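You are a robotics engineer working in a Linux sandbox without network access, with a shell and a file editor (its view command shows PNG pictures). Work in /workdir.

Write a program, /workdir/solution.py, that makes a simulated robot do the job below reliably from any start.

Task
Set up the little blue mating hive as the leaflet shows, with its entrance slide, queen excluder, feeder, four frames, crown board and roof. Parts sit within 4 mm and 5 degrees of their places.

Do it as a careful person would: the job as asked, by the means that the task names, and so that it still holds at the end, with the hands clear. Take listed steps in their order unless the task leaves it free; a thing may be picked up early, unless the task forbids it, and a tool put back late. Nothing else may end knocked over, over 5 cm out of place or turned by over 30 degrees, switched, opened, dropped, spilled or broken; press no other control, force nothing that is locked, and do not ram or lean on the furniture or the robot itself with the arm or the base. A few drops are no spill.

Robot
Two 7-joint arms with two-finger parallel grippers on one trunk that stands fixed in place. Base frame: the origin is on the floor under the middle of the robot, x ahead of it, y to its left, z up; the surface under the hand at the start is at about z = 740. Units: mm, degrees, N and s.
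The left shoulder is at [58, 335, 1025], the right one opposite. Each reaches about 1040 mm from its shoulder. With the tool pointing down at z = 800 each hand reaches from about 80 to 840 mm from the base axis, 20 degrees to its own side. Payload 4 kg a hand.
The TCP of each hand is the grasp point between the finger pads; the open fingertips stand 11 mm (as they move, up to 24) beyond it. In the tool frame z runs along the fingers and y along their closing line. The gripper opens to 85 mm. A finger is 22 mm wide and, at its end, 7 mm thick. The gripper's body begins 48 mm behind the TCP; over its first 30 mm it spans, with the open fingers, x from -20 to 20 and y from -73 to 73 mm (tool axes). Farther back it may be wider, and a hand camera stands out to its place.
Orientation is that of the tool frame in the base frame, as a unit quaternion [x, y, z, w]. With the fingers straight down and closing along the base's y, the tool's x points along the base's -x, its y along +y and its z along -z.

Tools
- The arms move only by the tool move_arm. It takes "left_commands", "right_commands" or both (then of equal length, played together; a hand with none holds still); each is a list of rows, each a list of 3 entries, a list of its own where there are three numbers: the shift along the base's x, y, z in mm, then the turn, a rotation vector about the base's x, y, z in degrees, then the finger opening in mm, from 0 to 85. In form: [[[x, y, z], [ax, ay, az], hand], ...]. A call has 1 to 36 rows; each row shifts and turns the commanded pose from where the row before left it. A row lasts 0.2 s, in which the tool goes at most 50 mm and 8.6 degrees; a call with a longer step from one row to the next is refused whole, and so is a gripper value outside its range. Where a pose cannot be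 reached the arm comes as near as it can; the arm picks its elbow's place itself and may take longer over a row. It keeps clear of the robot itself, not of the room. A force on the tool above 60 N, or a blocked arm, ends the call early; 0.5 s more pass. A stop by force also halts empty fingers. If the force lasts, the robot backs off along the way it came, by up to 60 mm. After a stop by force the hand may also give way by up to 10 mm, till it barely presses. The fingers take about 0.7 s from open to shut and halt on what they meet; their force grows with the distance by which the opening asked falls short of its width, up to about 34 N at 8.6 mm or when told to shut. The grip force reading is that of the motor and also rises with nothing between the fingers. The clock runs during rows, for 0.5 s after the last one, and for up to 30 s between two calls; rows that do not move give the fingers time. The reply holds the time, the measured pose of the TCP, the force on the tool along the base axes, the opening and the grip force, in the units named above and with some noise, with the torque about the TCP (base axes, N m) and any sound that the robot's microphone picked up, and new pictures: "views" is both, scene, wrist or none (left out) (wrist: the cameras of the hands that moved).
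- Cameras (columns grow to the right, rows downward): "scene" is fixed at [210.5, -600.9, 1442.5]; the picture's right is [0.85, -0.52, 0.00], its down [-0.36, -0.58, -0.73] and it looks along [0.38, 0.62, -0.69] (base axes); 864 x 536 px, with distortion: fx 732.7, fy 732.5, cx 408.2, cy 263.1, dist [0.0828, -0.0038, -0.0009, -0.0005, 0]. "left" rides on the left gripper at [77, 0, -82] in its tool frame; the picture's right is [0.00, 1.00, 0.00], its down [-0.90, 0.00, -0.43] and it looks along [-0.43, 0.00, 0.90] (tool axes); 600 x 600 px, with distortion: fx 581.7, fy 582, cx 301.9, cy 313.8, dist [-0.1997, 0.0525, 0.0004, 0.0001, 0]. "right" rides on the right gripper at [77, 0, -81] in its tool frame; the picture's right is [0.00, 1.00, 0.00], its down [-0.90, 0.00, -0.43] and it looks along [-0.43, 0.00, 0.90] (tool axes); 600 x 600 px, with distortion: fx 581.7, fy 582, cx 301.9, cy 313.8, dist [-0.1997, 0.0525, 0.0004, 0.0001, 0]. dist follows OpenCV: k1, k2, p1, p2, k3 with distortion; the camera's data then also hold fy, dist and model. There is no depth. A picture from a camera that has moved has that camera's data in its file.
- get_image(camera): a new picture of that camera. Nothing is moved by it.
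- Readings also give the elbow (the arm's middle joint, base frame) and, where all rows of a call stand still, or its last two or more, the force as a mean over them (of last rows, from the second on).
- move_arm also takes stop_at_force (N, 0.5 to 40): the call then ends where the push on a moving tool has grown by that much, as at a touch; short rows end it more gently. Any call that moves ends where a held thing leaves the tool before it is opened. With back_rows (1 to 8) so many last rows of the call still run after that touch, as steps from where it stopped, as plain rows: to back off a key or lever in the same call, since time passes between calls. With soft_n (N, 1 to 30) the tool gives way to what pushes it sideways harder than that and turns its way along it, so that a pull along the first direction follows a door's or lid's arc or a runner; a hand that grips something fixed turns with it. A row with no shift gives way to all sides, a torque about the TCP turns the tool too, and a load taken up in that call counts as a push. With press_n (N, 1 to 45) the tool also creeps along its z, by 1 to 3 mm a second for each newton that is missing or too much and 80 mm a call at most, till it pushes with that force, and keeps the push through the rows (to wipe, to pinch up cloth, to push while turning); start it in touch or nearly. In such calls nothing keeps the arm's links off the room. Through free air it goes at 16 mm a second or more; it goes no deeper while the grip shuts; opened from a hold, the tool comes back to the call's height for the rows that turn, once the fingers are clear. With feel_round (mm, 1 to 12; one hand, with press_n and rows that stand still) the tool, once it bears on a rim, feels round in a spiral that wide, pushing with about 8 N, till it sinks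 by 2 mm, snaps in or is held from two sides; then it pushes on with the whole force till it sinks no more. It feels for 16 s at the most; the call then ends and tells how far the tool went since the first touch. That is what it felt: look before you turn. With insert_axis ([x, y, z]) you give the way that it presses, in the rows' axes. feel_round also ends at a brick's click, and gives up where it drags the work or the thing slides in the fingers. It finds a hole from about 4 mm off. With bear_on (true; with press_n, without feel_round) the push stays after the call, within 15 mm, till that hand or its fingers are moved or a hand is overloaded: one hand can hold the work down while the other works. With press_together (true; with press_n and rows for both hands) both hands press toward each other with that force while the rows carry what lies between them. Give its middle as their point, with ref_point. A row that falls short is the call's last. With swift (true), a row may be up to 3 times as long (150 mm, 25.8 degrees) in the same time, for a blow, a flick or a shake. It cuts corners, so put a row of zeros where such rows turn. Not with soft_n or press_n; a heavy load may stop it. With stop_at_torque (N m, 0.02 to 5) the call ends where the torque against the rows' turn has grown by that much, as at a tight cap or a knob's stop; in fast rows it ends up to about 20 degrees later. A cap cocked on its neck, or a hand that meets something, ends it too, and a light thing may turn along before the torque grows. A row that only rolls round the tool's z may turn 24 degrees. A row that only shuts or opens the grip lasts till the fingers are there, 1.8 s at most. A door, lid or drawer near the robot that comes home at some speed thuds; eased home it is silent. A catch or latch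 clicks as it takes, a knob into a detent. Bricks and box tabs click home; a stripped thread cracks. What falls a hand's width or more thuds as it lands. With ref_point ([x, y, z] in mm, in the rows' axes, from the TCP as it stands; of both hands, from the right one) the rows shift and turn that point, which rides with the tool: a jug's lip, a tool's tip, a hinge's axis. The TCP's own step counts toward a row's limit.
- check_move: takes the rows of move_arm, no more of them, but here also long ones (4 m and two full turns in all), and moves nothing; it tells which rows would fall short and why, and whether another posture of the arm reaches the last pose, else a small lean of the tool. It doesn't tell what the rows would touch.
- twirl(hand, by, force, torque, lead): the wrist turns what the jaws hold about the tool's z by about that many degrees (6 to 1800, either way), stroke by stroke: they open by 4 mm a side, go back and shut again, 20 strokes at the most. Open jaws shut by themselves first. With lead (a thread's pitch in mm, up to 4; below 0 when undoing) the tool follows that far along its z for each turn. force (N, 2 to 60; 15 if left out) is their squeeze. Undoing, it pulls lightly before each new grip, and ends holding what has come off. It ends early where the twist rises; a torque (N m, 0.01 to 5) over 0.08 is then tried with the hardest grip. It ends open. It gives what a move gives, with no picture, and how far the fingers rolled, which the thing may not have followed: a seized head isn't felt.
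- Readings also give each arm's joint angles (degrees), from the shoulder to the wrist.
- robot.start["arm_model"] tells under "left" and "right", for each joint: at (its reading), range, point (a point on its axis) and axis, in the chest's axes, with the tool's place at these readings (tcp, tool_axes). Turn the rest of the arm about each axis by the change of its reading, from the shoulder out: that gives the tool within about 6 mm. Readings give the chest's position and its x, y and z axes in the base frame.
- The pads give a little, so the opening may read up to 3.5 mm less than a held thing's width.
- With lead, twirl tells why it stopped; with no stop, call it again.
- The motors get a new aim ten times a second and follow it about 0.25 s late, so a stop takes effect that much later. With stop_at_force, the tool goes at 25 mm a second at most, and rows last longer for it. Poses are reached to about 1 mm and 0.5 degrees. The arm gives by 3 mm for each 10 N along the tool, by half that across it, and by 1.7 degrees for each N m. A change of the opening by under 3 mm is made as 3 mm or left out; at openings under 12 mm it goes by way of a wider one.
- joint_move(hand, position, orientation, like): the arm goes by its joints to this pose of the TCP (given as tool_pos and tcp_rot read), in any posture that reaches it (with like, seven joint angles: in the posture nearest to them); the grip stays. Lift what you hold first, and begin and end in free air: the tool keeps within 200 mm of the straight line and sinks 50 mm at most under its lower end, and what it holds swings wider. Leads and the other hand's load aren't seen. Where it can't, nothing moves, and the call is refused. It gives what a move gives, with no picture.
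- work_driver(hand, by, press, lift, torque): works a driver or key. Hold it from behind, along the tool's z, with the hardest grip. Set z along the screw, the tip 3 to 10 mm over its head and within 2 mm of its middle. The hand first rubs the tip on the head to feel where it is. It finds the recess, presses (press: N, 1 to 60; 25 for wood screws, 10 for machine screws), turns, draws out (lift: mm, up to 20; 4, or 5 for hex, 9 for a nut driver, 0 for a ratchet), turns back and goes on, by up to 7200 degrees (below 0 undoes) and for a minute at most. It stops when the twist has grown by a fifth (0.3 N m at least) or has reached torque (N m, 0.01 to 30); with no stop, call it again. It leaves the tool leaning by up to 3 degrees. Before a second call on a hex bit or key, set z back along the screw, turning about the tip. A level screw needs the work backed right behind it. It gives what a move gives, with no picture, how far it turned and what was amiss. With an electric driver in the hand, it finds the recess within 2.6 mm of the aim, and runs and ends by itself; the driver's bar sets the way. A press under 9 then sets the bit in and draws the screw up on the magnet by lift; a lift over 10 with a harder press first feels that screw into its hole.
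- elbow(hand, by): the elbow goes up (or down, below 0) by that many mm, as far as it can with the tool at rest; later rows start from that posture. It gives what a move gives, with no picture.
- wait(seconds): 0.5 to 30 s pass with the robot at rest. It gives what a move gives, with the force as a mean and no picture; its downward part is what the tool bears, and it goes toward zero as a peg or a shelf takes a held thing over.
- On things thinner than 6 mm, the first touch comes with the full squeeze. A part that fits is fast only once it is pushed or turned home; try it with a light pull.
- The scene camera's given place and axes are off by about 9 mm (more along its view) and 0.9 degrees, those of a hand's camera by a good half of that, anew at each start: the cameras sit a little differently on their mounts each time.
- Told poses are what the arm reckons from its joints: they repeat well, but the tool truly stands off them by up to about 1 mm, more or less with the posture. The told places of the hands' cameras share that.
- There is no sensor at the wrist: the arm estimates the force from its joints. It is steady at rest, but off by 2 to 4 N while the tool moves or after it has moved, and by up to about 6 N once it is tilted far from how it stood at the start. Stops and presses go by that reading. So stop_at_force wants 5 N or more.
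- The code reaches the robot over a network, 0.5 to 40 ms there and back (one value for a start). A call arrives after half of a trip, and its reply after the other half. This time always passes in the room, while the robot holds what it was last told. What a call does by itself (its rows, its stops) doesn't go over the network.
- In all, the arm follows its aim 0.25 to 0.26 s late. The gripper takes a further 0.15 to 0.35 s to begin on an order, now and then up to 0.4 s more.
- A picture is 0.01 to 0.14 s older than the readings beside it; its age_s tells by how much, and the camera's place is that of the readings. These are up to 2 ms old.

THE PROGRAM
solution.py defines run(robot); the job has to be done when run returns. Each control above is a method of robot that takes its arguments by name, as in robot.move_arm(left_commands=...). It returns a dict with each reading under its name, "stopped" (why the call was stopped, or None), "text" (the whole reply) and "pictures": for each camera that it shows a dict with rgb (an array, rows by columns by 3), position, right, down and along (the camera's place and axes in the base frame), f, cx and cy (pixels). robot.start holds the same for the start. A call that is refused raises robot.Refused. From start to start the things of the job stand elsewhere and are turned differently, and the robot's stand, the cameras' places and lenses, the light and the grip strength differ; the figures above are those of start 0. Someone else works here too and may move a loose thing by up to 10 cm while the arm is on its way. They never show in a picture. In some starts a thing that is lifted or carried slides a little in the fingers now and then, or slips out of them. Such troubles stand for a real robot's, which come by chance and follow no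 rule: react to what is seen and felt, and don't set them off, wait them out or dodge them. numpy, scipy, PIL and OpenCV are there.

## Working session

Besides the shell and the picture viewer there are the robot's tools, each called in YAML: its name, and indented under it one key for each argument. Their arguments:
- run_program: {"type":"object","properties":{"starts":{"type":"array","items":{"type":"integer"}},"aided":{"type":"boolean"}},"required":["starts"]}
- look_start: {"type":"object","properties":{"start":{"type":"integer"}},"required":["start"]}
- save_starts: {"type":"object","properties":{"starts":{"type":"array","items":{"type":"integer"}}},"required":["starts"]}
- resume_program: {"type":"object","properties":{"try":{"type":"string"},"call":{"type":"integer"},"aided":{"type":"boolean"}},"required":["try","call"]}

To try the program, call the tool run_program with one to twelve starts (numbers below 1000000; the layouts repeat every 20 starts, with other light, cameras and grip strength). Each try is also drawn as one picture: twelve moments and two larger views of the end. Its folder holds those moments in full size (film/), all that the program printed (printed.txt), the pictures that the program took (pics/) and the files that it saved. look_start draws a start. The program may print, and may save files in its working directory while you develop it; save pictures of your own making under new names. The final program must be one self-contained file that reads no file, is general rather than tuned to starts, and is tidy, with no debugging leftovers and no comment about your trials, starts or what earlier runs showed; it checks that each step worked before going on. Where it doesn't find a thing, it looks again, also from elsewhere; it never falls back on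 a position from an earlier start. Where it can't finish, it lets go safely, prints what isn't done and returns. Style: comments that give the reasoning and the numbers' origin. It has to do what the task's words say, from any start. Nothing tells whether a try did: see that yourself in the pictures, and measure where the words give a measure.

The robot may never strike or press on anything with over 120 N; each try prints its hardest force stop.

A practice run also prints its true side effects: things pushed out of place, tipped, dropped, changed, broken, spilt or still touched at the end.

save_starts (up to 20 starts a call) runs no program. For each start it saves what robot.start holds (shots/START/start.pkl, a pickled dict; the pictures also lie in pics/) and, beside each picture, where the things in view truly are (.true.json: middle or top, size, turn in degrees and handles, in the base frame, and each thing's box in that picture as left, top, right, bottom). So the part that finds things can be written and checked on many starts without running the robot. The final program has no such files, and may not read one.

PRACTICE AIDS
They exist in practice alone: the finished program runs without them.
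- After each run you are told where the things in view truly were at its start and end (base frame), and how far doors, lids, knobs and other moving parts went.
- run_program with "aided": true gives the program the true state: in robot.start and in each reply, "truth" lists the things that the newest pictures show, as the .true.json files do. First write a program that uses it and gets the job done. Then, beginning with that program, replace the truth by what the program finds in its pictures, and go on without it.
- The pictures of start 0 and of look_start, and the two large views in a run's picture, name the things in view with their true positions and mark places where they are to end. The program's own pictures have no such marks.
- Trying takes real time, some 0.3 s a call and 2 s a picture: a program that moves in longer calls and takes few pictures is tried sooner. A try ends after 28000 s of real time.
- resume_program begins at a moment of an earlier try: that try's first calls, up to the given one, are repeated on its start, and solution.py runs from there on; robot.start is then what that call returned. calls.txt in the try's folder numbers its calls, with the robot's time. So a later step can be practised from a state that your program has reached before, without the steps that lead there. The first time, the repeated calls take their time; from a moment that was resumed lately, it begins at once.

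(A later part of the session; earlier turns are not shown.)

```bash
cd /workdir && cat src/f_job.py
```

```text
# ---------------------------------------------------------------- the job

STAND_OFF = 50.0    # from this far back along its fingers a hand has its last look at a thing


@functools.lru_cache(maxsize=None)
def fits(shape, number):
    """Whether the open hand can reach this grip on the bare thing."""
    grip = GRIPS[shape][number]
    return min(clearance(hand_shape(grip.opening), backed(grip.tool, back), [(shape, np.eye(4))])
               for back in (-0.5, 15, 30)) > 1.5


def tool_lean(tool):
    return 180 - lean_of(tool)


class Job(Bench):
    """Picks the parts up, passes them to the other hand where needed, and sets them in."""

    # ------------------------------------------------------------ choosing grips

    def grips_on(self, thing, pose, arms):
        """(arm, grip) for a thing at a pose, the best first: upright and well within reach."""
        ranked = []
        for arm, (number, grip) in itertools.product(arms, enumerate(GRIPS[thing.shape])):
            tool = pose @ grip.tool
            if tool_lean(tool) < 66:
                spare = arm.spare(tool, backed(tool, STAND_OFF), lifted(tool, 40))
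                if spare > 3:
                    cost = (grip.cost + tool_lean(tool) / 2 + max(0, 25 - spare)
                            + norm(tool[:2, 3] - arm.shoulder[:2]) / 25)
                    ranked.append((cost, number, arm))
        for _, number, arm in sorted(ranked, key=lambda r: r[0]):
            if fits(thing.shape, number):
                yield arm, GRIPS[thing.shape][number]

    def can_pick(self, arm, thing, grip, margin):
        tool = thing.pose @ grip.tool
        low = apply(thing.pose, thing.shape.corners)[:, 2].min()
        return (arm.spare(lifted(tool, max(0, self.top() - low) * (thing is not self.hive))) > 2
                and self.room(tool, round(grip.width), thing) > min(margin, 1.2)
                and self.room(tool, grip.opening, thing) > min(margin, 2)
                and all(self.room(backed(tool, back), grip.opening, thing) > margin
                        for back in (6, 20, STAND_OFF)))

    def seat_for(self, arm, part, tool, width):
        """The seat to which an arm can bring a part that it holds with this tool pose, or None."""
        best, most = None, 2
        for seat in part.seats(self.hive.pose):
            spare = arm.spare(*[pose @ tool for pose in (seat, *part.lining_up(self.hive.pose, seat))])
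            if (spare > most and tool_lean(seat @ tool) < 66
                    and min(self.room(lifted(seat @ tool, up), round(width), part) for up in (0, 20)) > -1):
                best, most = seat, spare
        return best

    def meeting(self, giver, part, tool):
        """For a part held with this tool pose: where the other hand can take it over, and how."""
        taker = giver.other
        holding = [(hand_shape(round(part.grip.width)), tool), (hand_shape(part.grip.opening), tool)]
        random = np.random.default_rng(0)
        seats = part.seats(self.hive.pose)
        for _, grip in joined(self.grips_on(part, seat, [taker]) for seat in seats):
            if (self.seat_for(taker, part, grip.tool, grip.width) is None
                    or min(clearance(hand_shape(grip.opening), backed(grip.tool, back), holding)
                           for back in (0, 20, STAND_OFF)) < 5):
                continue
            # The hands meet like a V, each from its own side, just behind the hive.
            down, across = tool[:3, 2] + grip.tool[:3, 2], tool[:3, 2] - grip.tool[:3, 2]
            vee = tool_pose((0, 0, 0), -Z, -giver.sign * Y) @ inv(
                tool_pose(grip.tool[:3, 3], down + 1e-3 * X, across))
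            ranked = []
            for _ in range(400):
                place = self.hive.pose[:3, 3] + random.uniform((60, -100, 150), (170, 100, 290))
                pose = nudge(np.r_[place, random.uniform(-1, 1, 3) * (25, 40, 60)]) @ vee
                spare = min(giver.spare(pose @ tool, backed(pose @ tool, STAND_OFF)),
                            taker.spare(pose @ grip.tool, backed(pose @ grip.tool, STAND_OFF)))
                if spare > 8:
                    ranked.append((place[2] / 8 - min(spare, 30), pose))
            for _, pose in sorted(ranked, key=lambda r: r[0]):
                if min(self.room(pose @ tool, 52, part), self.room(pose @ grip.tool, 52, part),
                       clearance(part.shape, pose, self.scene(part))) > 30:
                    return pose, grip
        return None

    def choose_grip(self, part, *margins):
        """The best (arm, grip) for a part, or None; one with no change of hands comes first."""
        choices = list(self.grips_on(part, part.pose, self.arms))
        for margin in margins:
            for arm, grip in choices:
                if (self.seat_for(arm, part, grip.tool, grip.width) is not None
                        and self.can_pick(arm, part, grip, margin)):
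                    return arm, grip
            free = (choice for choice in choices if self.can_pick(choice[0], part, choice[1], margin))
            for arm, part.grip in itertools.islice(free, 12):
                if self.meeting(arm, part, part.grip.tool):
                    return arm, part.grip
        return None

    def choose_push(self, part):
        """An arm and the poses from and to which its shut fingers push a part into the open."""
        hand, itself, others = hand_shape(0), [(part.shape, part.pose)], self.scene(part)
        centre = apply(part.pose, part.shape.skin.mean(0))
        low = apply(part.pose, part.shape.corners)[:, 2].min()
        # Raised by 4 mm, the part is clear of what it lies on, but not of a board's edge.
        free = lifted(part.pose, 4)
        ranked = []
        for heading, arm, side, height in itertools.product(range(0, 360, 15), self.arms, (90, -90), (3, 11)):
            way = turn(Z, heading)[:3, 0]
            place = np.r_[centre[:2], low + height + fingertip(0)]
            tool = tool_pose(place, -Z, turn(Z, heading + side)[:3, 0])
            if arm.spare(tool) < 10:
                continue
            # The fingers must meet a side of the part, not ride up a flat slope.
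            back, higher = (next(d for d in range(0, 200, 2) if clearance(
                hand, shift(-d * way + up * Z) @ tool, itself) > 1) for up in (0, 4))
            start, end = shift(-(back + 4) * way) @ tool, shift((35 - back) * way) @ tool
            if (back == 0 or back - higher > 4 or arm.spare(start, end, arm.over(start, self.top())) < 3
                    or min(self.room(between(start, end, t), 0, part) for t in (0, 0.3, 0.6, 1)) < 2
                    or min(self.room(lifted(start, up), 0, part) for up in (20, 50)) < 3):
                continue
            gaps = [clearance(part.shape, shift(d * way) @ free, others) for d in (0, 8, 16, 25, 35)]
            if min(gaps) > min(gaps[0], 2) - 1.5:
                spacious = clearance(part.shape, lifted(shift(35 * way) @ free, 14), others)
                # Away from the table's front edge is safer.
                ranked.append((min(spacious, 18) + 4 * way[0] - height / 3, arm, start, end))
        return max(ranked, key=lambda r: r[0])[1:] if ranked else None

    # ------------------------------------------------------------ gripping and letting go

    def shut_on(self, arm, thing, grip):
        """From the stand-off: go in, shut the fingers and check the width that they hold."""
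        tool = thing.pose @ grip.tool
        arm.settle(backed(tool, STAND_OFF))
        arm.move(arm.trimmed(backed(tool, 32)), step=10)
        stopped = arm.feel_to(tool, step=5)
        if not stopped or gap(arm.pose, tool)[0] < 3:
            arm.grip(0)
            # The pads give by up to 3.5 mm; empty fingers read under 1 mm.
            if max(1, grip.width - 4) < arm.opening < grip.width + 3.5:
                # The fingers have pushed the thing to the middle between them.
                thing.in_hand = inv(grip.tool)
                thing.grip, arm.load = grip, thing
                return
            stopped = f'the fingers hold {arm.opening} mm'
            arm.grip(grip.opening)
        arm.move(backed(arm.aim, STAND_OFF), step=15)
        raise Trouble(f'the grip on the {thing.name} failed: {stopped}')

    def pick(self, arm, thing, grip):
        arm.jaw = grip.opening if arm.pose[2, 3] > self.top() + 25 else arm.jaw
        self.go(arm, backed(thing.pose @ grip.tool, STAND_OFF))
        if abs(arm.opening - grip.opening) > 3:
            arm.grip(grip.opening)
        self.last_look(arm, thing)
        self.shut_on(arm, thing, grip)

    def last_look(self, arm, thing):
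        """Someone may have moved the thing while the hand was on its way."""
        # One picture tells little about height and lean, so these stay nearly as they were.
        spread = (4, 4, 0.3, 0.1, 0.1, 3) if lean_of(thing.pose) < 5 else (1.5, 1.5, 1.5, 1, 1, 1)
        if not self.follow(thing, [arm.view()], spread):
            raise Trouble(f'the {thing.name} is not where it was')

    def push(self, part, arm, start, end):
        arm.grip(0)
        self.go(arm, backed(start, STAND_OFF))
        self.last_look(arm, part)
        if not arm.feel_to(start, step=5):
            arm.feel_to(end, step=5)
        arm.move(lifted(between(arm.aim, start, 0.1), 5), backed(arm.aim, STAND_OFF), step=12)
        part.pose = shift(*(arm.pose - start)[:2, 3], 0) @ part.pose
        self.find(part)

    def let_go(self, arm, opening):
        """Open the fingers and draw them back from the thing."""
        arm.load = None
        arm.grip(min(85, opening))
        arm.move(backed(arm.aim, 25), step=8)
        arm.move(backed(arm.aim, 35), step=18)

    def check_hold(self, arm):
        if arm.opening < max(1, arm.load.grip.width - 4):
            raise Trouble(f'the {arm.load.name} has slipped out')

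    def hand_over(self, giver, part):
        taker, plan = giver.other, self.meeting(giver, part, inv(part.in_hand))
        if not plan:
            raise Trouble(f'the {part.name} cannot be passed to the other hand')
        (pose, grip), opening = plan, part.grip.opening
        self.go(giver, pose @ inv(part.in_hand))
        taker.jaw = grip.opening
        self.go(taker, backed(part.pose @ grip.tool, STAND_OFF))
        views = [taker.view(), giver.view()]
        if not (self.follow(part, views, (5, 5, 5, 5, 5, 5)) or self.follow(part, views, (12,) * 3 + (25,) * 3)):
            raise Trouble(f'the {part.name} was not seen in the hand')
        part.in_hand = inv(giver.pose) @ part.pose
        self.shut_on(taker, part, grip)
        self.let_go(giver, opening)
        self.check_hold(taker)
        return taker

    # ------------------------------------------------------------ setting a part in

    def watch(self, arm, part):
        """Let the other hand look along the hive at the place where this one works."""
        hive, other = self.hive.pose, arm.other
        seat = self.seat_for(arm, part, inv(part.in_hand), part.grip.width)
        if seat is None:
            raise Trouble(f'the {arm.side} arm cannot reach the seat of the {part.name}')
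        poses = [seat, *part.lining_up(hive, seat)]
        avoid = [(hand_shape(50), pose @ inv(part.in_hand)) for pose in poses]
        avoid += [(part.shape, pose) for pose in poses]
        point = apply(hive, (part.seat[0, 3] / 2, part.seat[1, 3], RIM + 20))
        self.take_viewpoint(other, point, 320, other.sign * 110, 50, avoid)

    def measure(self, arm, part):
        """See how a held part stands to the hive. False if the hive was found elsewhere."""
        self.check_hold(arm)
        views = [arm.view(), arm.other.view()]
        if not self.see_hive(views):
            return False
        if not (self.follow(part, views, (3, 3, 3, 3, 3, 3)) or self.follow(part, views, (12,) * 3 + (20,) * 3)):
            raise Trouble(f'the {part.name} was not seen in the hand')
        part.in_hand = inv(arm.pose) @ part.pose
        return True

    def line_up(self, arm, part, stage):
        """Bring a held part to one of its leads by sight, and return its seat."""
        for _ in range(5):
            still_there = self.measure(arm, part)
            seat = self.seat_for(arm, part, inv(part.in_hand), part.grip.width)
            if not still_there or seat is None:
                return None
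            goal = part.lining_up(self.hive.pose, seat)[stage]
            distance, angle = gap(part.pose, goal)
            if distance > 15 or angle > 10:
                self.go(arm, goal @ inv(part.in_hand))
            arm.settle(goal @ inv(part.in_hand))
            if distance < 4 and angle < 2.5:
                return seat
        raise Trouble(f'the {part.name} could not be lined up')

    def set_in(self, arm, part):
        """Line a held part up, lower it until it bears on its seat, and let go."""
        for _ in range(4):
            self.watch(arm, part)
            seat = self.seat_for(arm, part, inv(part.in_hand), part.grip.width)
            for stage in range(len(part.lead)):
                tool = part.lining_up(self.hive.pose, seat)[stage] @ inv(part.in_hand)
                if stage == 0:
                    self.go(arm, tool)
                else:
                    arm.feel_to(tool, step=5)
                seat = self.line_up(arm, part, stage)
                if seat is None:
                    break
            else:
                height, hand = part.lead[-1][2], inv(part.in_hand)
                arm.settle(lifted(seat, height) @ hand)
                stopped = arm.feel_to(lifted(seat, -2) @ hand)
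                self.check_hold(arm)
                if part.pose[2, 3] - seat[2, 3] < 2.5:
                    self.let_go(arm, part.grip.width + (7 if part.shape is FRAME else 16))
                    return
                print(f'The {part.name} did not go home: {stopped}')
                arm.move(lifted(seat, height) @ hand, step=8)
        raise Trouble(f'the {part.name} would not go in')

    def check_seat(self, part, views=()):
        """Note whether a part is seen in its seat, well within the 4 mm and 5 degrees allowed."""
        if not (views and self.see_hive(views) and self.follow(part, views, (3, 3, 5, 3, 3, 3))):
            self.find(part)
        part.seated = any(distance < 3.2 and angle < 4 for distance, angle in (
            gap(part.pose @ shift(part.shape.middle), seat @ shift(part.shape.middle))
            for seat in part.seats(self.hive.pose)))
        if part is self.crown:
            self.hive.shape = COVERED_HIVE if part.seated else HIVE

    def bring(self, part):
        choice = self.choose_grip(part, 4, 1.5)
        push = None if choice or lean_of(part.pose) < 20 else self.choose_push(part)
        if push:
            return self.push(part, *push)
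        # As a last resort the fingers may graze something: they give, and a touch stops them.
        choice = choice or self.choose_grip(part, -1.5)
        if not choice:
            raise Trouble(f'no grip was found for the {part.name}')
        arm, grip = choice
        self.pick(arm, part, grip)
        # Straight up out of a rack, which is 20 mm deep.
        stopped = arm.move(lifted(arm.aim, 30), step=8)
        if stopped:
            raise Trouble(f'lifting the {part.name} failed: {stopped}')
        self.check_hold(arm)
        if self.seat_for(arm, part, inv(part.in_hand), grip.width) is None:
            arm = self.hand_over(arm, part)
        self.set_in(arm, part)
        self.check_seat(part, [arm.view(), arm.other.view()])

    # ------------------------------------------------------------ turning the hive

    def work_place(self):
        """Between the boards, near the table's front, with the entrance toward the robot."""
        right, left = self.fittings_board.pose, self.parts_board.pose
        # The landing board ends 22 mm ahead of the boards' front edge, which is still on the table.
        x = max(470, min(right[0, 3], left[0, 3]) - 145 + 56)
        y = (right[1, 3] + left[1, 3]) / 2
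        others = self.scene(self.hive)
        places = [flat(x + back, y + aside, TABLE, -90) for back in (0, 30, 60, 90) for aside in range(-40, 41, 10)]
        return max(places, key=lambda place: min(clearance(HIVE, place, others[:2]), 12) * 3
                   + min(clearance(ROOF, lifted(place, 60), others[2:]), 30)
                   - (place[0, 3] - x) / 8 - abs(place[1, 3] - y / 2) / 20)

    def carrying(self, goal):
        """An arm, a grip and the hive's poses on a way to the goal, as low as the things allow."""
        start, others = self.hive.pose, self.scene(self.hive)
        angle = wrap(yaw_of(goal) - yaw_of(start))
        middle = (self.fittings_board.pose[:3, 3] + self.parts_board.pose[:3, 3]) / 2
        pivots = [goal[:2, 3], start[:2, 3], middle[:2], middle[:2] - (60, 0)]
        choices = [choice for choice in self.grips_on(self.hive, start, self.arms)
                   if self.can_pick(choice[0], self.hive, choice[1], 4)]
        for height, pivot, swing in itertools.product(
                (20, 50, 118), pivots, (angle, angle - 360 * np.sign(angle))):
            corners = [(*start[:2, 3], 0), (*pivot, 0), (*pivot, swing), (*goal[:2, 3], swing)]
            way = [flat(x, y, TABLE + height, yaw_of(start) + turned)
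                   for a, b in zip(corners, corners[1:]) if a != b for x, y, turned in
                   np.linspace(a, b, 2 + int(max(norm(np.subtract(a, b)[:2]) / 20, abs(a[2] - b[2]) / 6)))]
            # It may start close to something, but must not come closer than that.
            least = min(8, clearance(HIVE, way[0], others) - 1)
            if all(clearance(HIVE, pose, others) > least for pose in way):
                for arm, grip in choices:
                    joints, spare = zip(*[arm.posture(pose @ grip.tool) for pose in way])
                    if min(spare) > 3 and np.abs(np.diff(joints, axis=0)).max() < 30:
                        return arm, grip, way
        raise Trouble('no way was found to turn the hive round')

    def turn_hive(self):
        """Stand the hive where both hands reach it well, with its entrance in view."""
        goal = self.work_place()
        distance, angle = gap(self.hive.pose, goal)
        if distance < 30 and angle < 15 and lean_of(self.hive.pose) < 1:
            return True
        arm, grip, way = self.carrying(goal)
        self.pick(arm, self.hive, grip)
        stopped = arm.move(*[pose @ grip.tool for pose in way], step=12, swing=6)
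        self.check_hold(arm)
        if stopped:
            raise Trouble(f'carrying the hive failed: {stopped}')
        self.put_down(arm)
        self.hive.pose = flat(*self.hive.pose[:2, 3], TABLE, yaw_of(self.hive.pose))
        if not self.confirm(self.hive):
            self.find(self.hive)
        return False

    # ------------------------------------------------------------ the whole job

    def put_down(self, arm):
        """Lower a load until it bears on something, and let go."""
        thing = arm.load
        low = apply(thing.pose, thing.shape.corners)[:, 2].min()
        arm.feel_to(lifted(arm.pose, TABLE - 1 - low))
        self.let_go(arm, thing.grip.opening)

    def recover(self, thing):
        """After trouble: empty the hands and see where the thing is."""
        for arm in self.arms:
            if arm.load and arm.opening > max(1, arm.load.grip.width - 4):
                self.put_down(arm)
            arm.load = None
        self.find(thing)

    def attempt(self, thing, step):
        """Repeat a step until it returns True."""
        lost = False
        for _ in range(8):
            try:
                if lost:
                    self.recover(thing)
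                lost = False
                if step():
                    return
            except Trouble as trouble:
                print(f'Trying again: {trouble}')
                lost = True
        raise Trouble(f'the {thing.name} could not be put in its place')

    def fit(self, part):
        if not part.seated:
            self.bring(part)
        return part.seated


def run(robot):
    job = Job(robot)
    try:
        job.survey()
        job.attempt(job.hive, job.turn_hive)
        for part in job.parts:
            job.attempt(part, lambda: job.fit(part))
        print('The hive is set up.')
    except Trouble as trouble:
        print(f'Stopped: {trouble}. Not in place:', ', '.join(p.name for p in job.parts if not p.seated))
    for arm in job.arms:
        job.rest(arm)
```

```bash
cd /workdir && cat src/c_view.py; cat dev/harness.py dev/harness_end.py dev/off.py dev/build.sh dev/t9.py; ls runs
```

```text
# ---------------------------------------------------------------- pictures

# Hue ranges (degrees) and least saturation of the paints, after white balance.
PAINTS = {'red': (-20, 10, 0.45), 'wood': (10, 58, 0.17), 'yellow': (42, 66, 0.42),
          'green': (85, 165, 0.2), 'blue': (192, 240, 0.42)}
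WAYS = 8    # edge directions are told apart in this many steps


def sample(image, pixels):
    grid = pixels.astype(np.float32)
    return cv2.remap(image, grid[..., 0], grid[..., 1], cv2.INTER_LINEAR)


class View:
    """A picture from a hand's camera, with the poses of both hands at that moment."""

    def __init__(self, picture, arm):
        self.arm = arm
        self.hands = [(arm.shape.fingers, arm.pose), (arm.other.shape.boxes, arm.other.pose)]
        axes = np.column_stack([picture['right'], picture['down'], picture['along']])
        self.told = make_pose(Rotation.from_matrix(axes).as_matrix(), picture['position'])
        self.correction = np.eye(4)     # set where the view is tied to the hive
        self.focal = np.array([picture['f'], picture.get('fy', picture['f'])])
        self.centre = np.array([picture['cx'], picture['cy']])
        self.dist = np.array(picture.get('dist', np.zeros(5)), float)
        self.size = np.array(picture['rgb'].shape[1::-1])
        self.rgb = cv2.GaussianBlur(picture['rgb'].astype(np.float32) / 255, (0, 0), 0.8)
        lab = cv2.cvtColor(self.rgb, cv2.COLOR_RGB2Lab)
        self.gx, self.gy = cv2.Sobel(lab, -1, 1, 0) / 8, cv2.Sobel(lab, -1, 0, 1) / 8
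        self.paints = self.find_paints()
        self.maps = {}

    @property
    def camera(self):
        return self.correction @ self.told @ self.arm.mount_error

    def find_paints(self):
        """A mask for each paint. Table and boards are grey, which gives the white balance."""
        small, white = self.rgb[::4, ::4], np.ones(3, np.float32)
        for limit in (0.4, 0.2, 0.12):
            hsv = cv2.cvtColor(small * (white.mean() / white), cv2.COLOR_RGB2HSV)
            grey = (hsv[..., 1] < limit) & (hsv[..., 2] > 0.2) & (small.max(-1) < 0.95)
            white = np.median(small[grey], axis=0) if grey.any() else white
        if grey.mean() > 0.25 or not self.arm.whites:
            self.arm.whites.append(white / white.mean())
        white = np.median(self.arm.whites, axis=0)
        hue, saturation, value = cv2.split(
            cv2.cvtColor(self.rgb / white, cv2.COLOR_RGB2HSV))
        masks = {name: ((hue - low) % 360 <= high - low) & (saturation > least) & (value > 0.1)
                 for name, (low, high, least) in PAINTS.items()}
        masks['grey'] = (saturation < 0.4) & (value > 0.1)
        masks['any'] = value >= 0
        return masks

    def pixels(self, points):
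        """Where points given in the camera's frame appear."""
        k1, k2, p1, p2, k3 = self.dist.tolist()
        depth = np.maximum(points[..., 2], 1)
        x, y = points[..., 0] / depth, points[..., 1] / depth
        r = np.minimum(x * x + y * y, 1.0)
        radial = 1 + r * (k1 + r * (k2 + r * k3))
        return np.stack([x * radial + 2 * p1 * x * y + p2 * (r + 2 * x * x),
                         y * radial + 2 * p2 * x * y + p1 * (r + 2 * y * y)],
                        -1) * self.focal + self.centre

    def project(self, points):
        return self.pixels(apply(inv(self.camera), points))

    def on_level(self, pixels, height):
        """The points at this height that the pixels show."""
        plain = (np.asarray(pixels, float).reshape(-1, 1, 2) - self.centre) / self.focal
        flat_ = cv2.undistortPoints(plain, np.eye(3), self.dist)[:, 0]
        camera = self.camera
        rays = np.c_[flat_, np.ones(len(flat_))] @ camera[:3, :3].T
        return camera[:3, 3] + rays * ((height - camera[2, 3]) / np.minimum(rays[:, 2:], -1e-3))

    def shows(self, pixels, border=6):
        return ((pixels > border) & (pixels < self.size - border)).all(-1)

    def blocked(self, points, blockers):
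        """Which points are hidden by the hands or by the (shape, pose) blockers."""
        out = np.zeros(points.shape[:-1], bool)
        eye = self.camera[:3, 3]
        for boxes, pose in self.hands + [(shape.boxes, pose) for shape, pose in blockers]:
            back = inv(pose)
            start, ends = apply(back, eye), apply(back, points)
            bounds = np.c_[boxes[:, :, 0].min(0), boxes[:, :, 1].max(0)]
            behind = hidden(start, ends, [bounds], skin=-0.7) & ~out
            if behind.any():
                out[behind] = hidden(start, ends[behind], boxes, skin=-0.7)
        return out

    def evidence(self, blur):
        """Maps from -1 to 1: nearness of an edge for each direction, then each paint."""
        if blur not in self.maps:
            xx, yy, xy = (cv2.GaussianBlur((a * b).sum(-1), (0, 0), 1.0) for a, b in
                          ((self.gx, self.gx), (self.gy, self.gy), (self.gx, self.gy)))
            angle = 0.5 * np.arctan2(2 * xy, xx - yy)
            strength = 100 * np.sqrt(np.hypot(xx - yy, 2 * xy))
            lines = cv2.Canny((strength * np.cos(angle)).astype(np.int16),
                              (strength * np.sin(angle)).astype(np.int16), 70, 150, L2gradient=True)
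            maps = []
            for way in range(WAYS):
                alike = (lines > 0) & (np.abs(np.sin(angle - way * np.pi / WAYS)) < 0.33)
                distance = cv2.distanceTransform((~alike).astype(np.uint8), cv2.DIST_L2, 3)
                maps.append(np.exp(-0.5 * np.minimum(distance / blur, 6) ** 2))
            maps += [cv2.GaussianBlur(mask.astype(np.float32), (0, 0), blur / 2)
                     for mask in self.paints.values()]
            maps = 2 * np.array(maps + [maps[0] * 0 + 0.5], np.float16) - 1
            maps[:, [0, -1], :] = maps[:, :, [0, -1]] = 0   # outside the picture nothing is known
            self.maps[blur] = maps
        return self.maps[blur]

    def find_edges(self, pixels, normals, reach):
        """Offset along each normal to the likeliest colour edge, and that edge's strength."""
        steps = np.arange(-reach - 1, reach + 1.1, 0.5)
        line = pixels[:, None] + steps[:, None] * normals[:, None]
        across = (normals[:, ::-1] * (1, -1))[:, None]
        slope = sum(sample(self.gx, line + k * across) * normals[:, 0, None, None]
                    + sample(self.gy, line + k * across) * normals[:, 1, None, None]
                    for k in (-2, 0, 2)) / 3
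        slope = cv2.GaussianBlur(norm(slope, axis=2), (5, 1), 1.0)
        left, mid, right = slope[:, :-2], slope[:, 1:-1], slope[:, 2:]
        worth = (((mid >= left) & (mid > right)) * np.sqrt(np.minimum(mid, 8))
                 * np.exp(-1.5 * (steps[1:-1] / reach) ** 2))
        best = np.arange(len(pixels)), worth.argmax(1)
        left, mid, right = left[best], mid[best], right[best]
        offset = steps[1:-1][best[1]] + 0.25 * (left - right) / np.minimum(left - 2 * mid + right, -1e-6)
        return offset, mid * (worth[best] > 0)


# ---------------------------------------------------------------- fitting a shape to pictures

# How far (mm, degrees) a pose may stray from its first guess, along and about its own axes.
STANDING = (20, 20, 1.0, 0.3, 0.3, 10)
FREE = (10, 10, 10, 10, 10, 10)


def match_edges(view, shape, pose, blockers, reach):
    """The shape's visible edge points, each with the nearest edge in the picture."""
    points = apply(pose, shape.edge_points)
    pixels = view.project(points)
    ways = view.project(points + shape.edge_ways @ pose[:3, :3].T) - pixels
    length = norm(ways, axis=1)
    seen = (view.shows(pixels) & (length > 0.25) & ~view.blocked(points, blockers)
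            & ~hidden(apply(inv(pose), view.camera[:3, 3]), shape.edge_points, shape.boxes))
    if not seen.any():
        return np.zeros((0, 3)), np.zeros((0, 2)), np.zeros((0, 2)), np.zeros(0), np.zeros(0)
    normals = (ways[seen] / length[seen, None])[:, ::-1] * (1, -1)
    offset, strength = view.find_edges(pixels[seen], normals, reach)
    weight = np.minimum(strength / 3, 1) * (strength > 0.6)
    return shape.edge_points[seen], pixels[seen] + offset[:, None] * normals, normals, weight, offset


def solve(misfit, x, stray, scale):
    """One robust Gauss-Newton step that also keeps x within about stray of zero."""
    now = misfit(x)
    slope = np.column_stack([(misfit(x + 0.01 * e) - now) / 0.01 for e in np.eye(len(x))])
    # Neighbouring edge points share their errors, so about ten count as one.
    prior = 3.0 / np.square(stray)
    step = np.zeros(len(x))
    for _ in range(5):
        weighted = slope.T / (1 + ((now + slope @ step) / scale) ** 2)
        step = -np.linalg.solve(weighted @ slope + np.diag(prior), weighted @ now + prior * x)
    return x + step


def edge_misfit(view, camera, pose, match):
    points, found, normals, weight, _ = match
    return weight * ((view.pixels(apply(inv(camera) @ pose, points)) - found) * normals).sum(1)


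def refine(shape, views, pose, stray=STANDING, blockers=(), reaches=(9, 6, 4, 3, 2), pivot=None):
    """The pose near the given one at which the shape's edges fit the pictures best."""
    pivot = shift(shape.middle if pivot is None else pivot)
    x = np.zeros(6)

    def posed(six):
        return pose @ pivot @ nudge(six) @ inv(pivot)

    for reach in reaches:
        matches = [(v, v.camera, match_edges(v, shape, posed(x), blockers, reach)) for v in views]
        x = solve(lambda six: np.concatenate([edge_misfit(v, camera, posed(six), match)
                                              for v, camera, match in matches]),
                  x, stray, reach / 4)
    return posed(x)


def support(shape, views, pose, blockers=()):
    """How well the pictures bear a pose out: shares of edge points and of paint that agree."""
    edges, paint, painted = [], [], shape.skin[shape.colours == shape.paint]
    for view in views:
        *_, weight, offset = match_edges(view, shape, pose, blockers, 4)
        edges += list((weight > 0) & (np.abs(offset) < 1.7))
        points = apply(pose, painted)
        pixels = view.project(points)
        seen = (view.shows(pixels) & ~view.blocked(points, blockers)
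                & ~hidden(apply(inv(pose), view.camera[:3, 3]), painted, shape.boxes, 0.1))
        u, v = np.rint(pixels[seen]).astype(int).T
        paint += list(view.paints[shape.paint][v, u])
    # The added counts keep a shape that is nearly out of sight from passing.
    return sum(edges) / (len(edges) + 8), sum(paint) / (len(paint) + 1)


def merit(shares):
    return shares[0] + 0.3 * shares[1]


# ---------------------------------------------------------------- searching for a shape

def likeness(shape, views, rotations, places, blur, blockers=(), count=60):
    """Score each of n rotations at each of its k places (n, k, 3) by edges and paint."""
    pick = np.random.default_rng(0).permutation
    edge, skin = pick(len(shape.edge_points))[:2 * count], pick(len(shape.skin))[:2 * count]
    local = np.r_[shape.edge_points[edge], shape.skin[skin]]
    is_edge = np.arange(len(local)) < len(edge)
    turned = local @ rotations.transpose(0, 2, 1)
    ways = shape.edge_ways[edge] @ rotations.transpose(0, 2, 1)
    middle = places.mean(1)
    total = np.zeros(places.shape[:2])
    for view in views:
        maps, back = view.evidence(blur), inv(view.camera)
        names = list(view.paints) + ['']
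        # What is hidden and how edges run hardly changes over the places of one rotation.
        eye = np.einsum('nij,ni->nj', rotations, view.camera[:3, 3] - middle)
        points = turned + middle[:, None]
        seen = ~hidden(eye[:, None], local, shape.boxes, 0.1) & ~view.blocked(points, blockers)
        run = view.project(points[:, is_edge] + ways) - view.project(points[:, is_edge])
        channel = np.zeros(seen.shape, int)
        channel[:, is_edge] = np.rint(np.arctan2(run[..., 0], -run[..., 1]) * WAYS / np.pi) % WAYS
        channel[:, ~is_edge] = [WAYS + names.index(colour) for colour in shape.colours[skin]]
        weight = seen * np.where(is_edge, 1 / len(edge), 1 / len(skin))
        offsets = (turned @ back[:3, :3].T).astype(np.float32)
        origins = apply(back, places).astype(np.float32)
        batch = max(1, 200000 // (places.shape[1] * len(local)))
        for i in range(0, len(rotations), batch):
            part = slice(i, i + batch)
            pixels = view.pixels(origins[part, :, None] + offsets[part, None])
            u, v = np.moveaxis(np.clip(pixels + 0.5, 0, view.size - 1).astype(int), -1, 0)
            total[part] += (maps[channel[part, None], v, u] * weight[part, None]).sum(-1)
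    return total / len(views)


def distinct(shape, poses, count):
    """The first poses that differ from each other."""
    kept = []
    for pose in poses:
        if len(kept) < count and all(
                norm(apply(pose, shape.middle) - apply(other, shape.middle)) > 12
                or gap(pose, other)[1] > 20 for other in kept):
            kept.append(pose)
    return kept


def climb(shape, views, poses, spread, blockers=()):
    """Improve rough poses by random steps that shrink, along and about their own axes."""
    random = np.random.default_rng(0)
    poses, tries = np.array(poses), 40
    for size, blur in ((1, 6), (1, 6), (0.7, 6), (0.6, 3), (0.4, 3), (0.3, 3), (0.2, 3)):
        steps = random.normal(size=(len(poses), tries, 6)) * spread * size
        steps[:, 0] = 0
        middles = ((shape.middle + steps[..., :3]) @ poses[:, :3, :3].transpose(0, 2, 1)
                   + poses[:, None, :3, 3])
        rotations = Rotation.from_rotvec(steps[..., 3:].reshape(-1, 3), degrees=True).as_matrix()
        rotations = np.repeat(poses[:, :3, :3], tries, axis=0) @ rotations
        places = middles.reshape(-1, 3) - rotations @ shape.middle
        score = likeness(shape, views, rotations, places[:, None], blur, blockers).reshape(-1, tries)
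        best = np.arange(len(poses)) * tries + score.argmax(1)
        poses[:, :3, :3], poses[:, :3, 3] = rotations[best], places[best]
    return list(poses[np.argsort(-score.max(1))])


def search(shape, views, rests, centre, radius, blockers=(), yaws=range(0, 180, 5)):
    """Poses of a shape that lies in one of the rests within radius of centre, the best first.

    Each comes with its support. The shape's mark is tried near all pixels of the mark's paint.
    """
    rough = []
    for rest in rests:
        height = apply(rest, shape.mark)[2]
        cells = [np.zeros((0, 2))]
        for view in views:
            mask = cv2.dilate(view.paints[shape.paint].astype(np.uint8), np.ones((shape.halo,) * 2))
            pixels = np.argwhere(mask[::3, ::3])[:, ::-1] * 3
            if len(pixels):
                cells.append(np.rint(view.on_level(pixels, height)[:, :2] / 5) * 5)
        cells = np.unique(np.concatenate(cells), axis=0)
        cells = cells[norm(cells - centre[:2], axis=1) < radius + norm(shape.mark - shape.middle)]
        turns = np.array([(turn(Z, yaw) @ rest)[:3, :3] for yaw in yaws])
        tiles = np.floor((cells - cells.min(0, initial=1e9)) / 60)
        for tile in np.unique(tiles, axis=0):
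            spots = cells[(tiles == tile).all(1)]
            places = np.c_[spots, np.full(len(spots), height)] - (turns @ shape.mark)[:, None]
            score = likeness(shape, views, turns, places, 6, blockers, count=30)
            for i in np.argsort(-score.max(1))[:6]:
                rough.append((score[i].max(), make_pose(turns[i], places[i, score[i].argmax()])))
    rough = distinct(shape, [pose for _, pose in sorted(rough, key=lambda r: -r[0])], 20)
    if not rough:
        return []
    upright = all(lean_of(rest) < 1 for rest in rests)
    rough = climb(shape, views, rough, (3, 3, 0, 0, 0, 3) if upright else (3, 3, 3, 6, 6, 6), blockers)
    poses = [refine(shape, views, pose, STANDING if upright else FREE, blockers, (6, 4, 3, 2))
             for pose in distinct(shape, rough, 8)]
    return sorted([(pose, support(shape, views, pose, blockers)) for pose in poses],
                  key=lambda found: -merit(found[1]))


def track(shape, views, pose, spread, blockers=(), stray=None):
    """Find a shape again that is within spread (along and about its own axes) of a pose.

    Returns the pose and its support.
    """
    random, spread = np.random.default_rng(0), np.array(spread, float)
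    turns = np.array([(pose @ nudge(np.r_[0, 0, 0, spread[3:] * random.uniform(-1, 1, 3)]))[:3, :3]
                      for _ in range(24)])
    middles = apply(pose, shape.middle + spread[:3] * random.uniform(-1, 1, (24, 150, 3)))
    places = middles - (turns @ shape.middle)[:, None]
    score = likeness(shape, views, turns, places, 6, blockers)
    rough = [make_pose(turns[i], places[i, score[i].argmax()]) for i in np.argsort(-score.max(1))[:6]]
    found = []
    for guess in [pose] + climb(shape, views, rough, np.minimum(spread / 3, 3), blockers)[:3]:
        guess = refine(shape, views, guess, spread if stray is None else stray, blockers, (6, 4, 3, 2))
        found.append((guess, support(shape, views, guess, blockers)))
    return max(found, key=lambda f: merit(f[1]))


def calibrate(arm, views, hive):
    """Fit the camera's true place on the hand together with the hive's pose.

    The views are rolled against each other, so the two cannot be traded for one another. Each
    view finds the hive by itself first, since the rim's many parallel edges are easily mixed up.
    """
    alone = [track(HIVE, [view], hive, (18, 18, 10, 1, 1, 3))[0] for view in views]
    hive = flat(*hive[:2, 3], TABLE, yaw_of(hive))
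    x, stray = np.zeros(12), np.r_[4, 4, 7, 0.7, 0.7, 0.7, 20, 20, 0.5, 0.1, 0.1, 10]
    for scale in (8, 2, 1, 0.75, 0.5):
        matches = [match_edges(view, HIVE, pose, (), 3) for view, pose in zip(views, alone)]
        x = solve(lambda p: np.concatenate([
            edge_misfit(view, view.told @ nudge(p[:6]), hive @ nudge(p[6:]), match)
            for view, match in zip(views, matches)]), x, stray, scale)
        if scale <= 1:
            arm.mount_error, alone = nudge(x[:6]), [hive @ nudge(x[6:])] * len(views)
    return alone[0]


# ================================================================ development harness
import pickle, time, os, sys, traceback
np.set_printoptions(precision=1, suppress=True, linewidth=200)
_views, _state = [], dict(calls=0, t=0.0, job=None, c0=time.process_time())
def _pr(p): return 'None' if p is None else f'({p[0,3]:.1f} {p[1,3]:.1f} {p[2,3]:.1f} y{yaw_of(p):.1f} l{lean_of(p):.1f})'
def _log(*a): print(f"[{_state['calls']} {_state['t']:.0f}s]", *a, flush=True)
_view_init = View.__init__
def _logged_init(self, picture, arm):
    _view_init(self, picture, arm)
    _state['calls'] += 1
    self.number = len(_views); _views.append(1)
    pic = dict(picture); pic['rgb'] = cv2.imencode('.png', picture['rgb'])[1]
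    job = _state['job']
    pickle.dump(dict(pic=pic, side=arm.side, pose=arm.pose, opening=arm.opening, mount=arm.mount_error,
                     other=(arm.other.pose, arm.other.opening), things=[t.pose for t in job.things], seated=[t.seated for t in job.things],
                     whites=list(arm.whites), where=[f.name for f in traceback.extract_stack()[-6:-1]]), open('v%03d.pkl' % self.number, 'wb'))
View.__init__ = _logged_init
_note = Arm.note
def _noted(self, reply):
    _note(self, reply)
    if reply is not self.robot.start:
        _state['calls'] += 1; _state['t'] = reply['time']
        open('moves.txt', 'a').write(f"{_state['calls']} t{reply['time']:.1f} {self.side} {self.pose[:3,3]} aim-pose {self.aim[:3,3]-self.pose[:3,3]} {gap(self.aim,self.pose)[1]:.1f}deg F{self.force} open {self.opening} jaw {self.jaw} {[f.name for f in traceback.extract_stack()[-5:-2]]} {reply['stopped'] or ''} {reply.get('sound','')}\n")
        if reply['stopped']: _log('STOP', self.side, reply['stopped'], self.force)
        for line in reply['text'].split('\n'):
            if 'sound' in line.lower() or 'heard' in line.lower(): _log('TEXT', line[:200])
Arm.note = _noted
_bench_init = Bench.__init__
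def _binit(self, robot): _state['job'] = self; _bench_init(self, robot)
Bench.__init__ = _binit
def _wrap(cls, name, show):
    f = getattr(cls, name)
    def g(self, *a, **k):
        c = time.process_time(); r = f(self, *a, **k)
        _log(name, show(self, r, *a, **k), f'{time.process_time()-c:.1f}cpu'); return r
    setattr(cls, name, g)
_accept = Bench.accept
def _acc(self, thing, pose, shares):
    before = thing.pose; r = _accept(self, thing, pose, shares)
    d = '' if before is None else f'moved {(inv(before)@pose)[:3,3]} {rotation_vector(inv(before)@pose)}'
    _log('   ', 'OK ' if r else 'no ', thing.name, _pr(pose), f'{shares[0]:.2f}/{shares[1]:.2f}', d, f'v{len(_views)-1}', traceback.extract_stack()[-3].name); return r
Bench.accept = _acc
def _g(thing, grip): return f'grip{[i for i,g in enumerate(GRIPS[thing.shape]) if g is grip]} w{grip.width} at {grip.tool[:3,3]} z{grip.tool[:3,2].round(2).tolist()}'
_wrap(Job, 'choose_grip', lambda s, r, p, *m: r and f'{p.name} {r[0].side} {_g(p, r[1])} lean {tool_lean(p.pose@r[1].tool):.0f}')
_wrap(Job, 'choose_push', lambda s, r, p: r and f'{r[0].side} {r[1][:3,3]} -> {r[2][:3,3]}')
_wrap(Job, 'carrying', lambda s, r, g: f'{r[0].side} {_g(s.hive, r[1])} to {_pr(g)} at {r[2][0][2,3]} n{len(r[2])}')
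_wrap(Job, 'meeting', lambda s, r, a, p, t: r and f'{_pr(r[0])} {_g(p, r[1])}')
_wrap(Job, 'shut_on', lambda s, r, a, t, g: f'{t.name} opening {a.opening} F{a.force}')
_wrap(Job, 'check_seat', lambda s, r, p, *a: f'{p.name} SEATED={p.seated} {[(np.round((inv(x)@p.pose)[:3,3],1), rotation_vector(inv(x)@p.pose)) for x in p.seats(s.hive.pose) if gap(x,p.pose)[1]<90]}')
_wrap(Bench, 'calibrated', lambda s, r, a: f'{a.side} {a.mount_error[:3,3]} {rotation_vector(a.mount_error)}')
_lg = Job.let_go
def _letgo(self, arm, opening):
    p = arm.load
    if p is not None and p.seat is not None: _log('let_go', p.name, 'over seat', f'{p.pose[2,3]-TABLE-p.seat[2,3]:.1f}', 'F', arm.force)
    _lg(self, arm, opening)
Job.let_go = _letgo

"""offline helpers: load logged views"""
import pickle, glob, json, time, sys, os
import numpy as np, cv2
_src=''.join(open(f).read() for f in sorted(glob.glob('/workdir/src/[a-z]_*.py')))
exec(compile(_src,'solution_src','exec'),globals())
np.set_printoptions(precision=1, suppress=True, linewidth=200)
class FakeArm:
    def __init__(s,side): s.side=side; s.mount_error=np.eye(4); s.whites=[]; s.pose=np.eye(4); s.opening=85; s.other=s
    @property
    def shape(s): return hand_shape(round(s.opening))
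class FakeRobot:
    def __init__(s,n=0): s.start=pickle.load(open(f'/workdir/shots/{n}/start.pkl','rb'))
def job_at(run,n):
    d=pickle.load(open(f'/workdir/runs/{run}/v{n:03d}.pkl','rb')); j=Job(FakeRobot())
    for t,p,s in zip(j.things,d['things'],d['seated']): t.pose=p; t.seated=s
    a=j.left if d['side']=='left' else j.right
    a.pose=a.aim=d['pose']; a.opening=d['opening']; a.other.pose,a.other.opening=d['other']; a.other.aim=a.other.pose
    if j.crown.seated: j.hive.shape=COVERED_HIVE
    return j
def load(run,idx=None,arms=None,mount=False):
    arms=arms or {'left':FakeArm('left'),'right':FakeArm('right')}
    fs=sorted(glob.glob(f'/workdir/runs/{run}/v[0-9]*.pkl')); out=[]
    for i,f in enumerate(fs):
        if idx is not None and i not in idx: out.append(None); continue
        d=pickle.load(open(f,'rb')); a=arms[d['side']]; a.pose=d['pose']; a.opening=d['opening']
        a.other=FakeArm('x'); a.other.pose,a.other.opening=d.get('other',(np.eye(4),85))
        if mount: a.mount_error=d['mount']; a.whites=list(d['whites'])[:-1]
        p=dict(d['pic']); p['rgb']=cv2.imdecode(p['rgb'],1)
        v=View(p,a); v.raw=p['rgb']; v.where=d['where']; v.things=d.get('things'); v.number=i; out.append(v)
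    return out,arms
def truth(s):
    T={}
    for f in sorted(glob.glob(f'/workdir/shots/{s%20}/pics/*.true.json')):
        for t in json.load(open(f))['things']:
            T.setdefault(t['name'],[])
            if all(np.linalg.norm(np.subtract(t['centre'],o['centre']))>3 for o in T[t['name']]): T[t['name']].append(t)
    return T
def draw(v,things,k=1,col=(255,0,255)):
    im=cv2.resize(v.raw[...,::-1],None,fx=k,fy=k,interpolation=cv2.INTER_CUBIC).copy()
    for shape,pose in things:
        P=np.vstack([shape.edge_points+d*shape.edge_ways for d in (-1,0,1)])
        ok=~hidden(apply(inv(pose),v.camera[:3,3]),P,shape.boxes)
        for u in (v.project(apply(pose,P[ok]))+0.5)*k-0.5:
            if 0<=u[0]<im.shape[1]-1 and 0<=u[1]<im.shape[0]-1: im[int(u[1]+.5),int(u[0]+.5)]=col
    return im
def sheet(name,ims,cols,sc=1):
    ims=[cv2.resize(i,None,fx=sc,fy=sc,interpolation=cv2.INTER_AREA) if sc!=1 else i for i in ims]
    while len(ims)%cols: ims.append(ims[0]*0)
    cv2.imwrite(f'/workdir/tmp/{name}.png',np.vstack([np.hstack(ims[i:i+cols]) for i in range(0,len(ims),cols)]))
def pr(p): return f'({p[0,3]:.1f} {p[1,3]:.1f} {p[2,3]:.1f} yaw {yaw_of(p):.1f} lean {lean_of(p):.1f})'
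def paint_image(v):
    im=np.zeros(v.raw.shape,np.uint8)
    for n,c in dict(grey=(90,90,90),red=(0,0,255),wood=(40,110,190),yellow=(0,255,255),green=(0,200,0),blue=(255,80,0)).items(): im[v.paints[n]]=c
    return im
#!/bin/bash
# build.sh [dev main file]: with a file, appends the logging harness and that file
cd /workdir
cat src/[a-z]_*.py > solution.py
if [ -n "$1" ]; then cat dev/harness.py >> solution.py; [ "$1" != "-" ] && cat "$1" >> solution.py; cat dev/harness_end.py >> solution.py; fi
python3 -m py_compile solution.py && wc -l solution.py
from off import *
j=job_at('010_start0',22); p=j.slide
p.pose=shift(35*unit([19.5,33.8,0]))@p.pose
ch=list(j.grips_on(p,p.pose,j.arms)); print(len(ch))
for arm,g in ch[:24:2]:
    tool=p.pose@g.tool; p.grip=g
    print(arm.side,g.width,g.tool[:3,3],round(tool_lean(tool)),j.can_pick(arm,p,g,1.5),np.array([j.room(backed(tool,b),g.opening,p) for b in (0,6,20,50)]),round(j.room(tool,round(g.width),p),1), j.meeting(arm,p,g.tool) is not None)
g=ch[0][1]; hold=[(hand_shape(40),g.tool),(hand_shape(52),g.tool)]
for _,t in j.grips_on(p,p.seats(j.hive.pose)[0],[j.left]):
    if t.width==14: print(t.tool[:3,3],t.tool[:3,2].round(2).tolist(),t.tool[:3,0].round(2).tolist(),j.seat_for(j.left,p,t.tool,14) is not None,np.array([clearance(hand_shape(28),backed(t.tool,b),hold) for b in (0,20,50)]))
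002_start1
003_start6
004_start6
005_start6
006_start6
007_start6
008_start6
009_start0
009_start1
009_start10
009_start13
009_start16
009_start17
009_start2
009_start7
009_start8
010_start0
```

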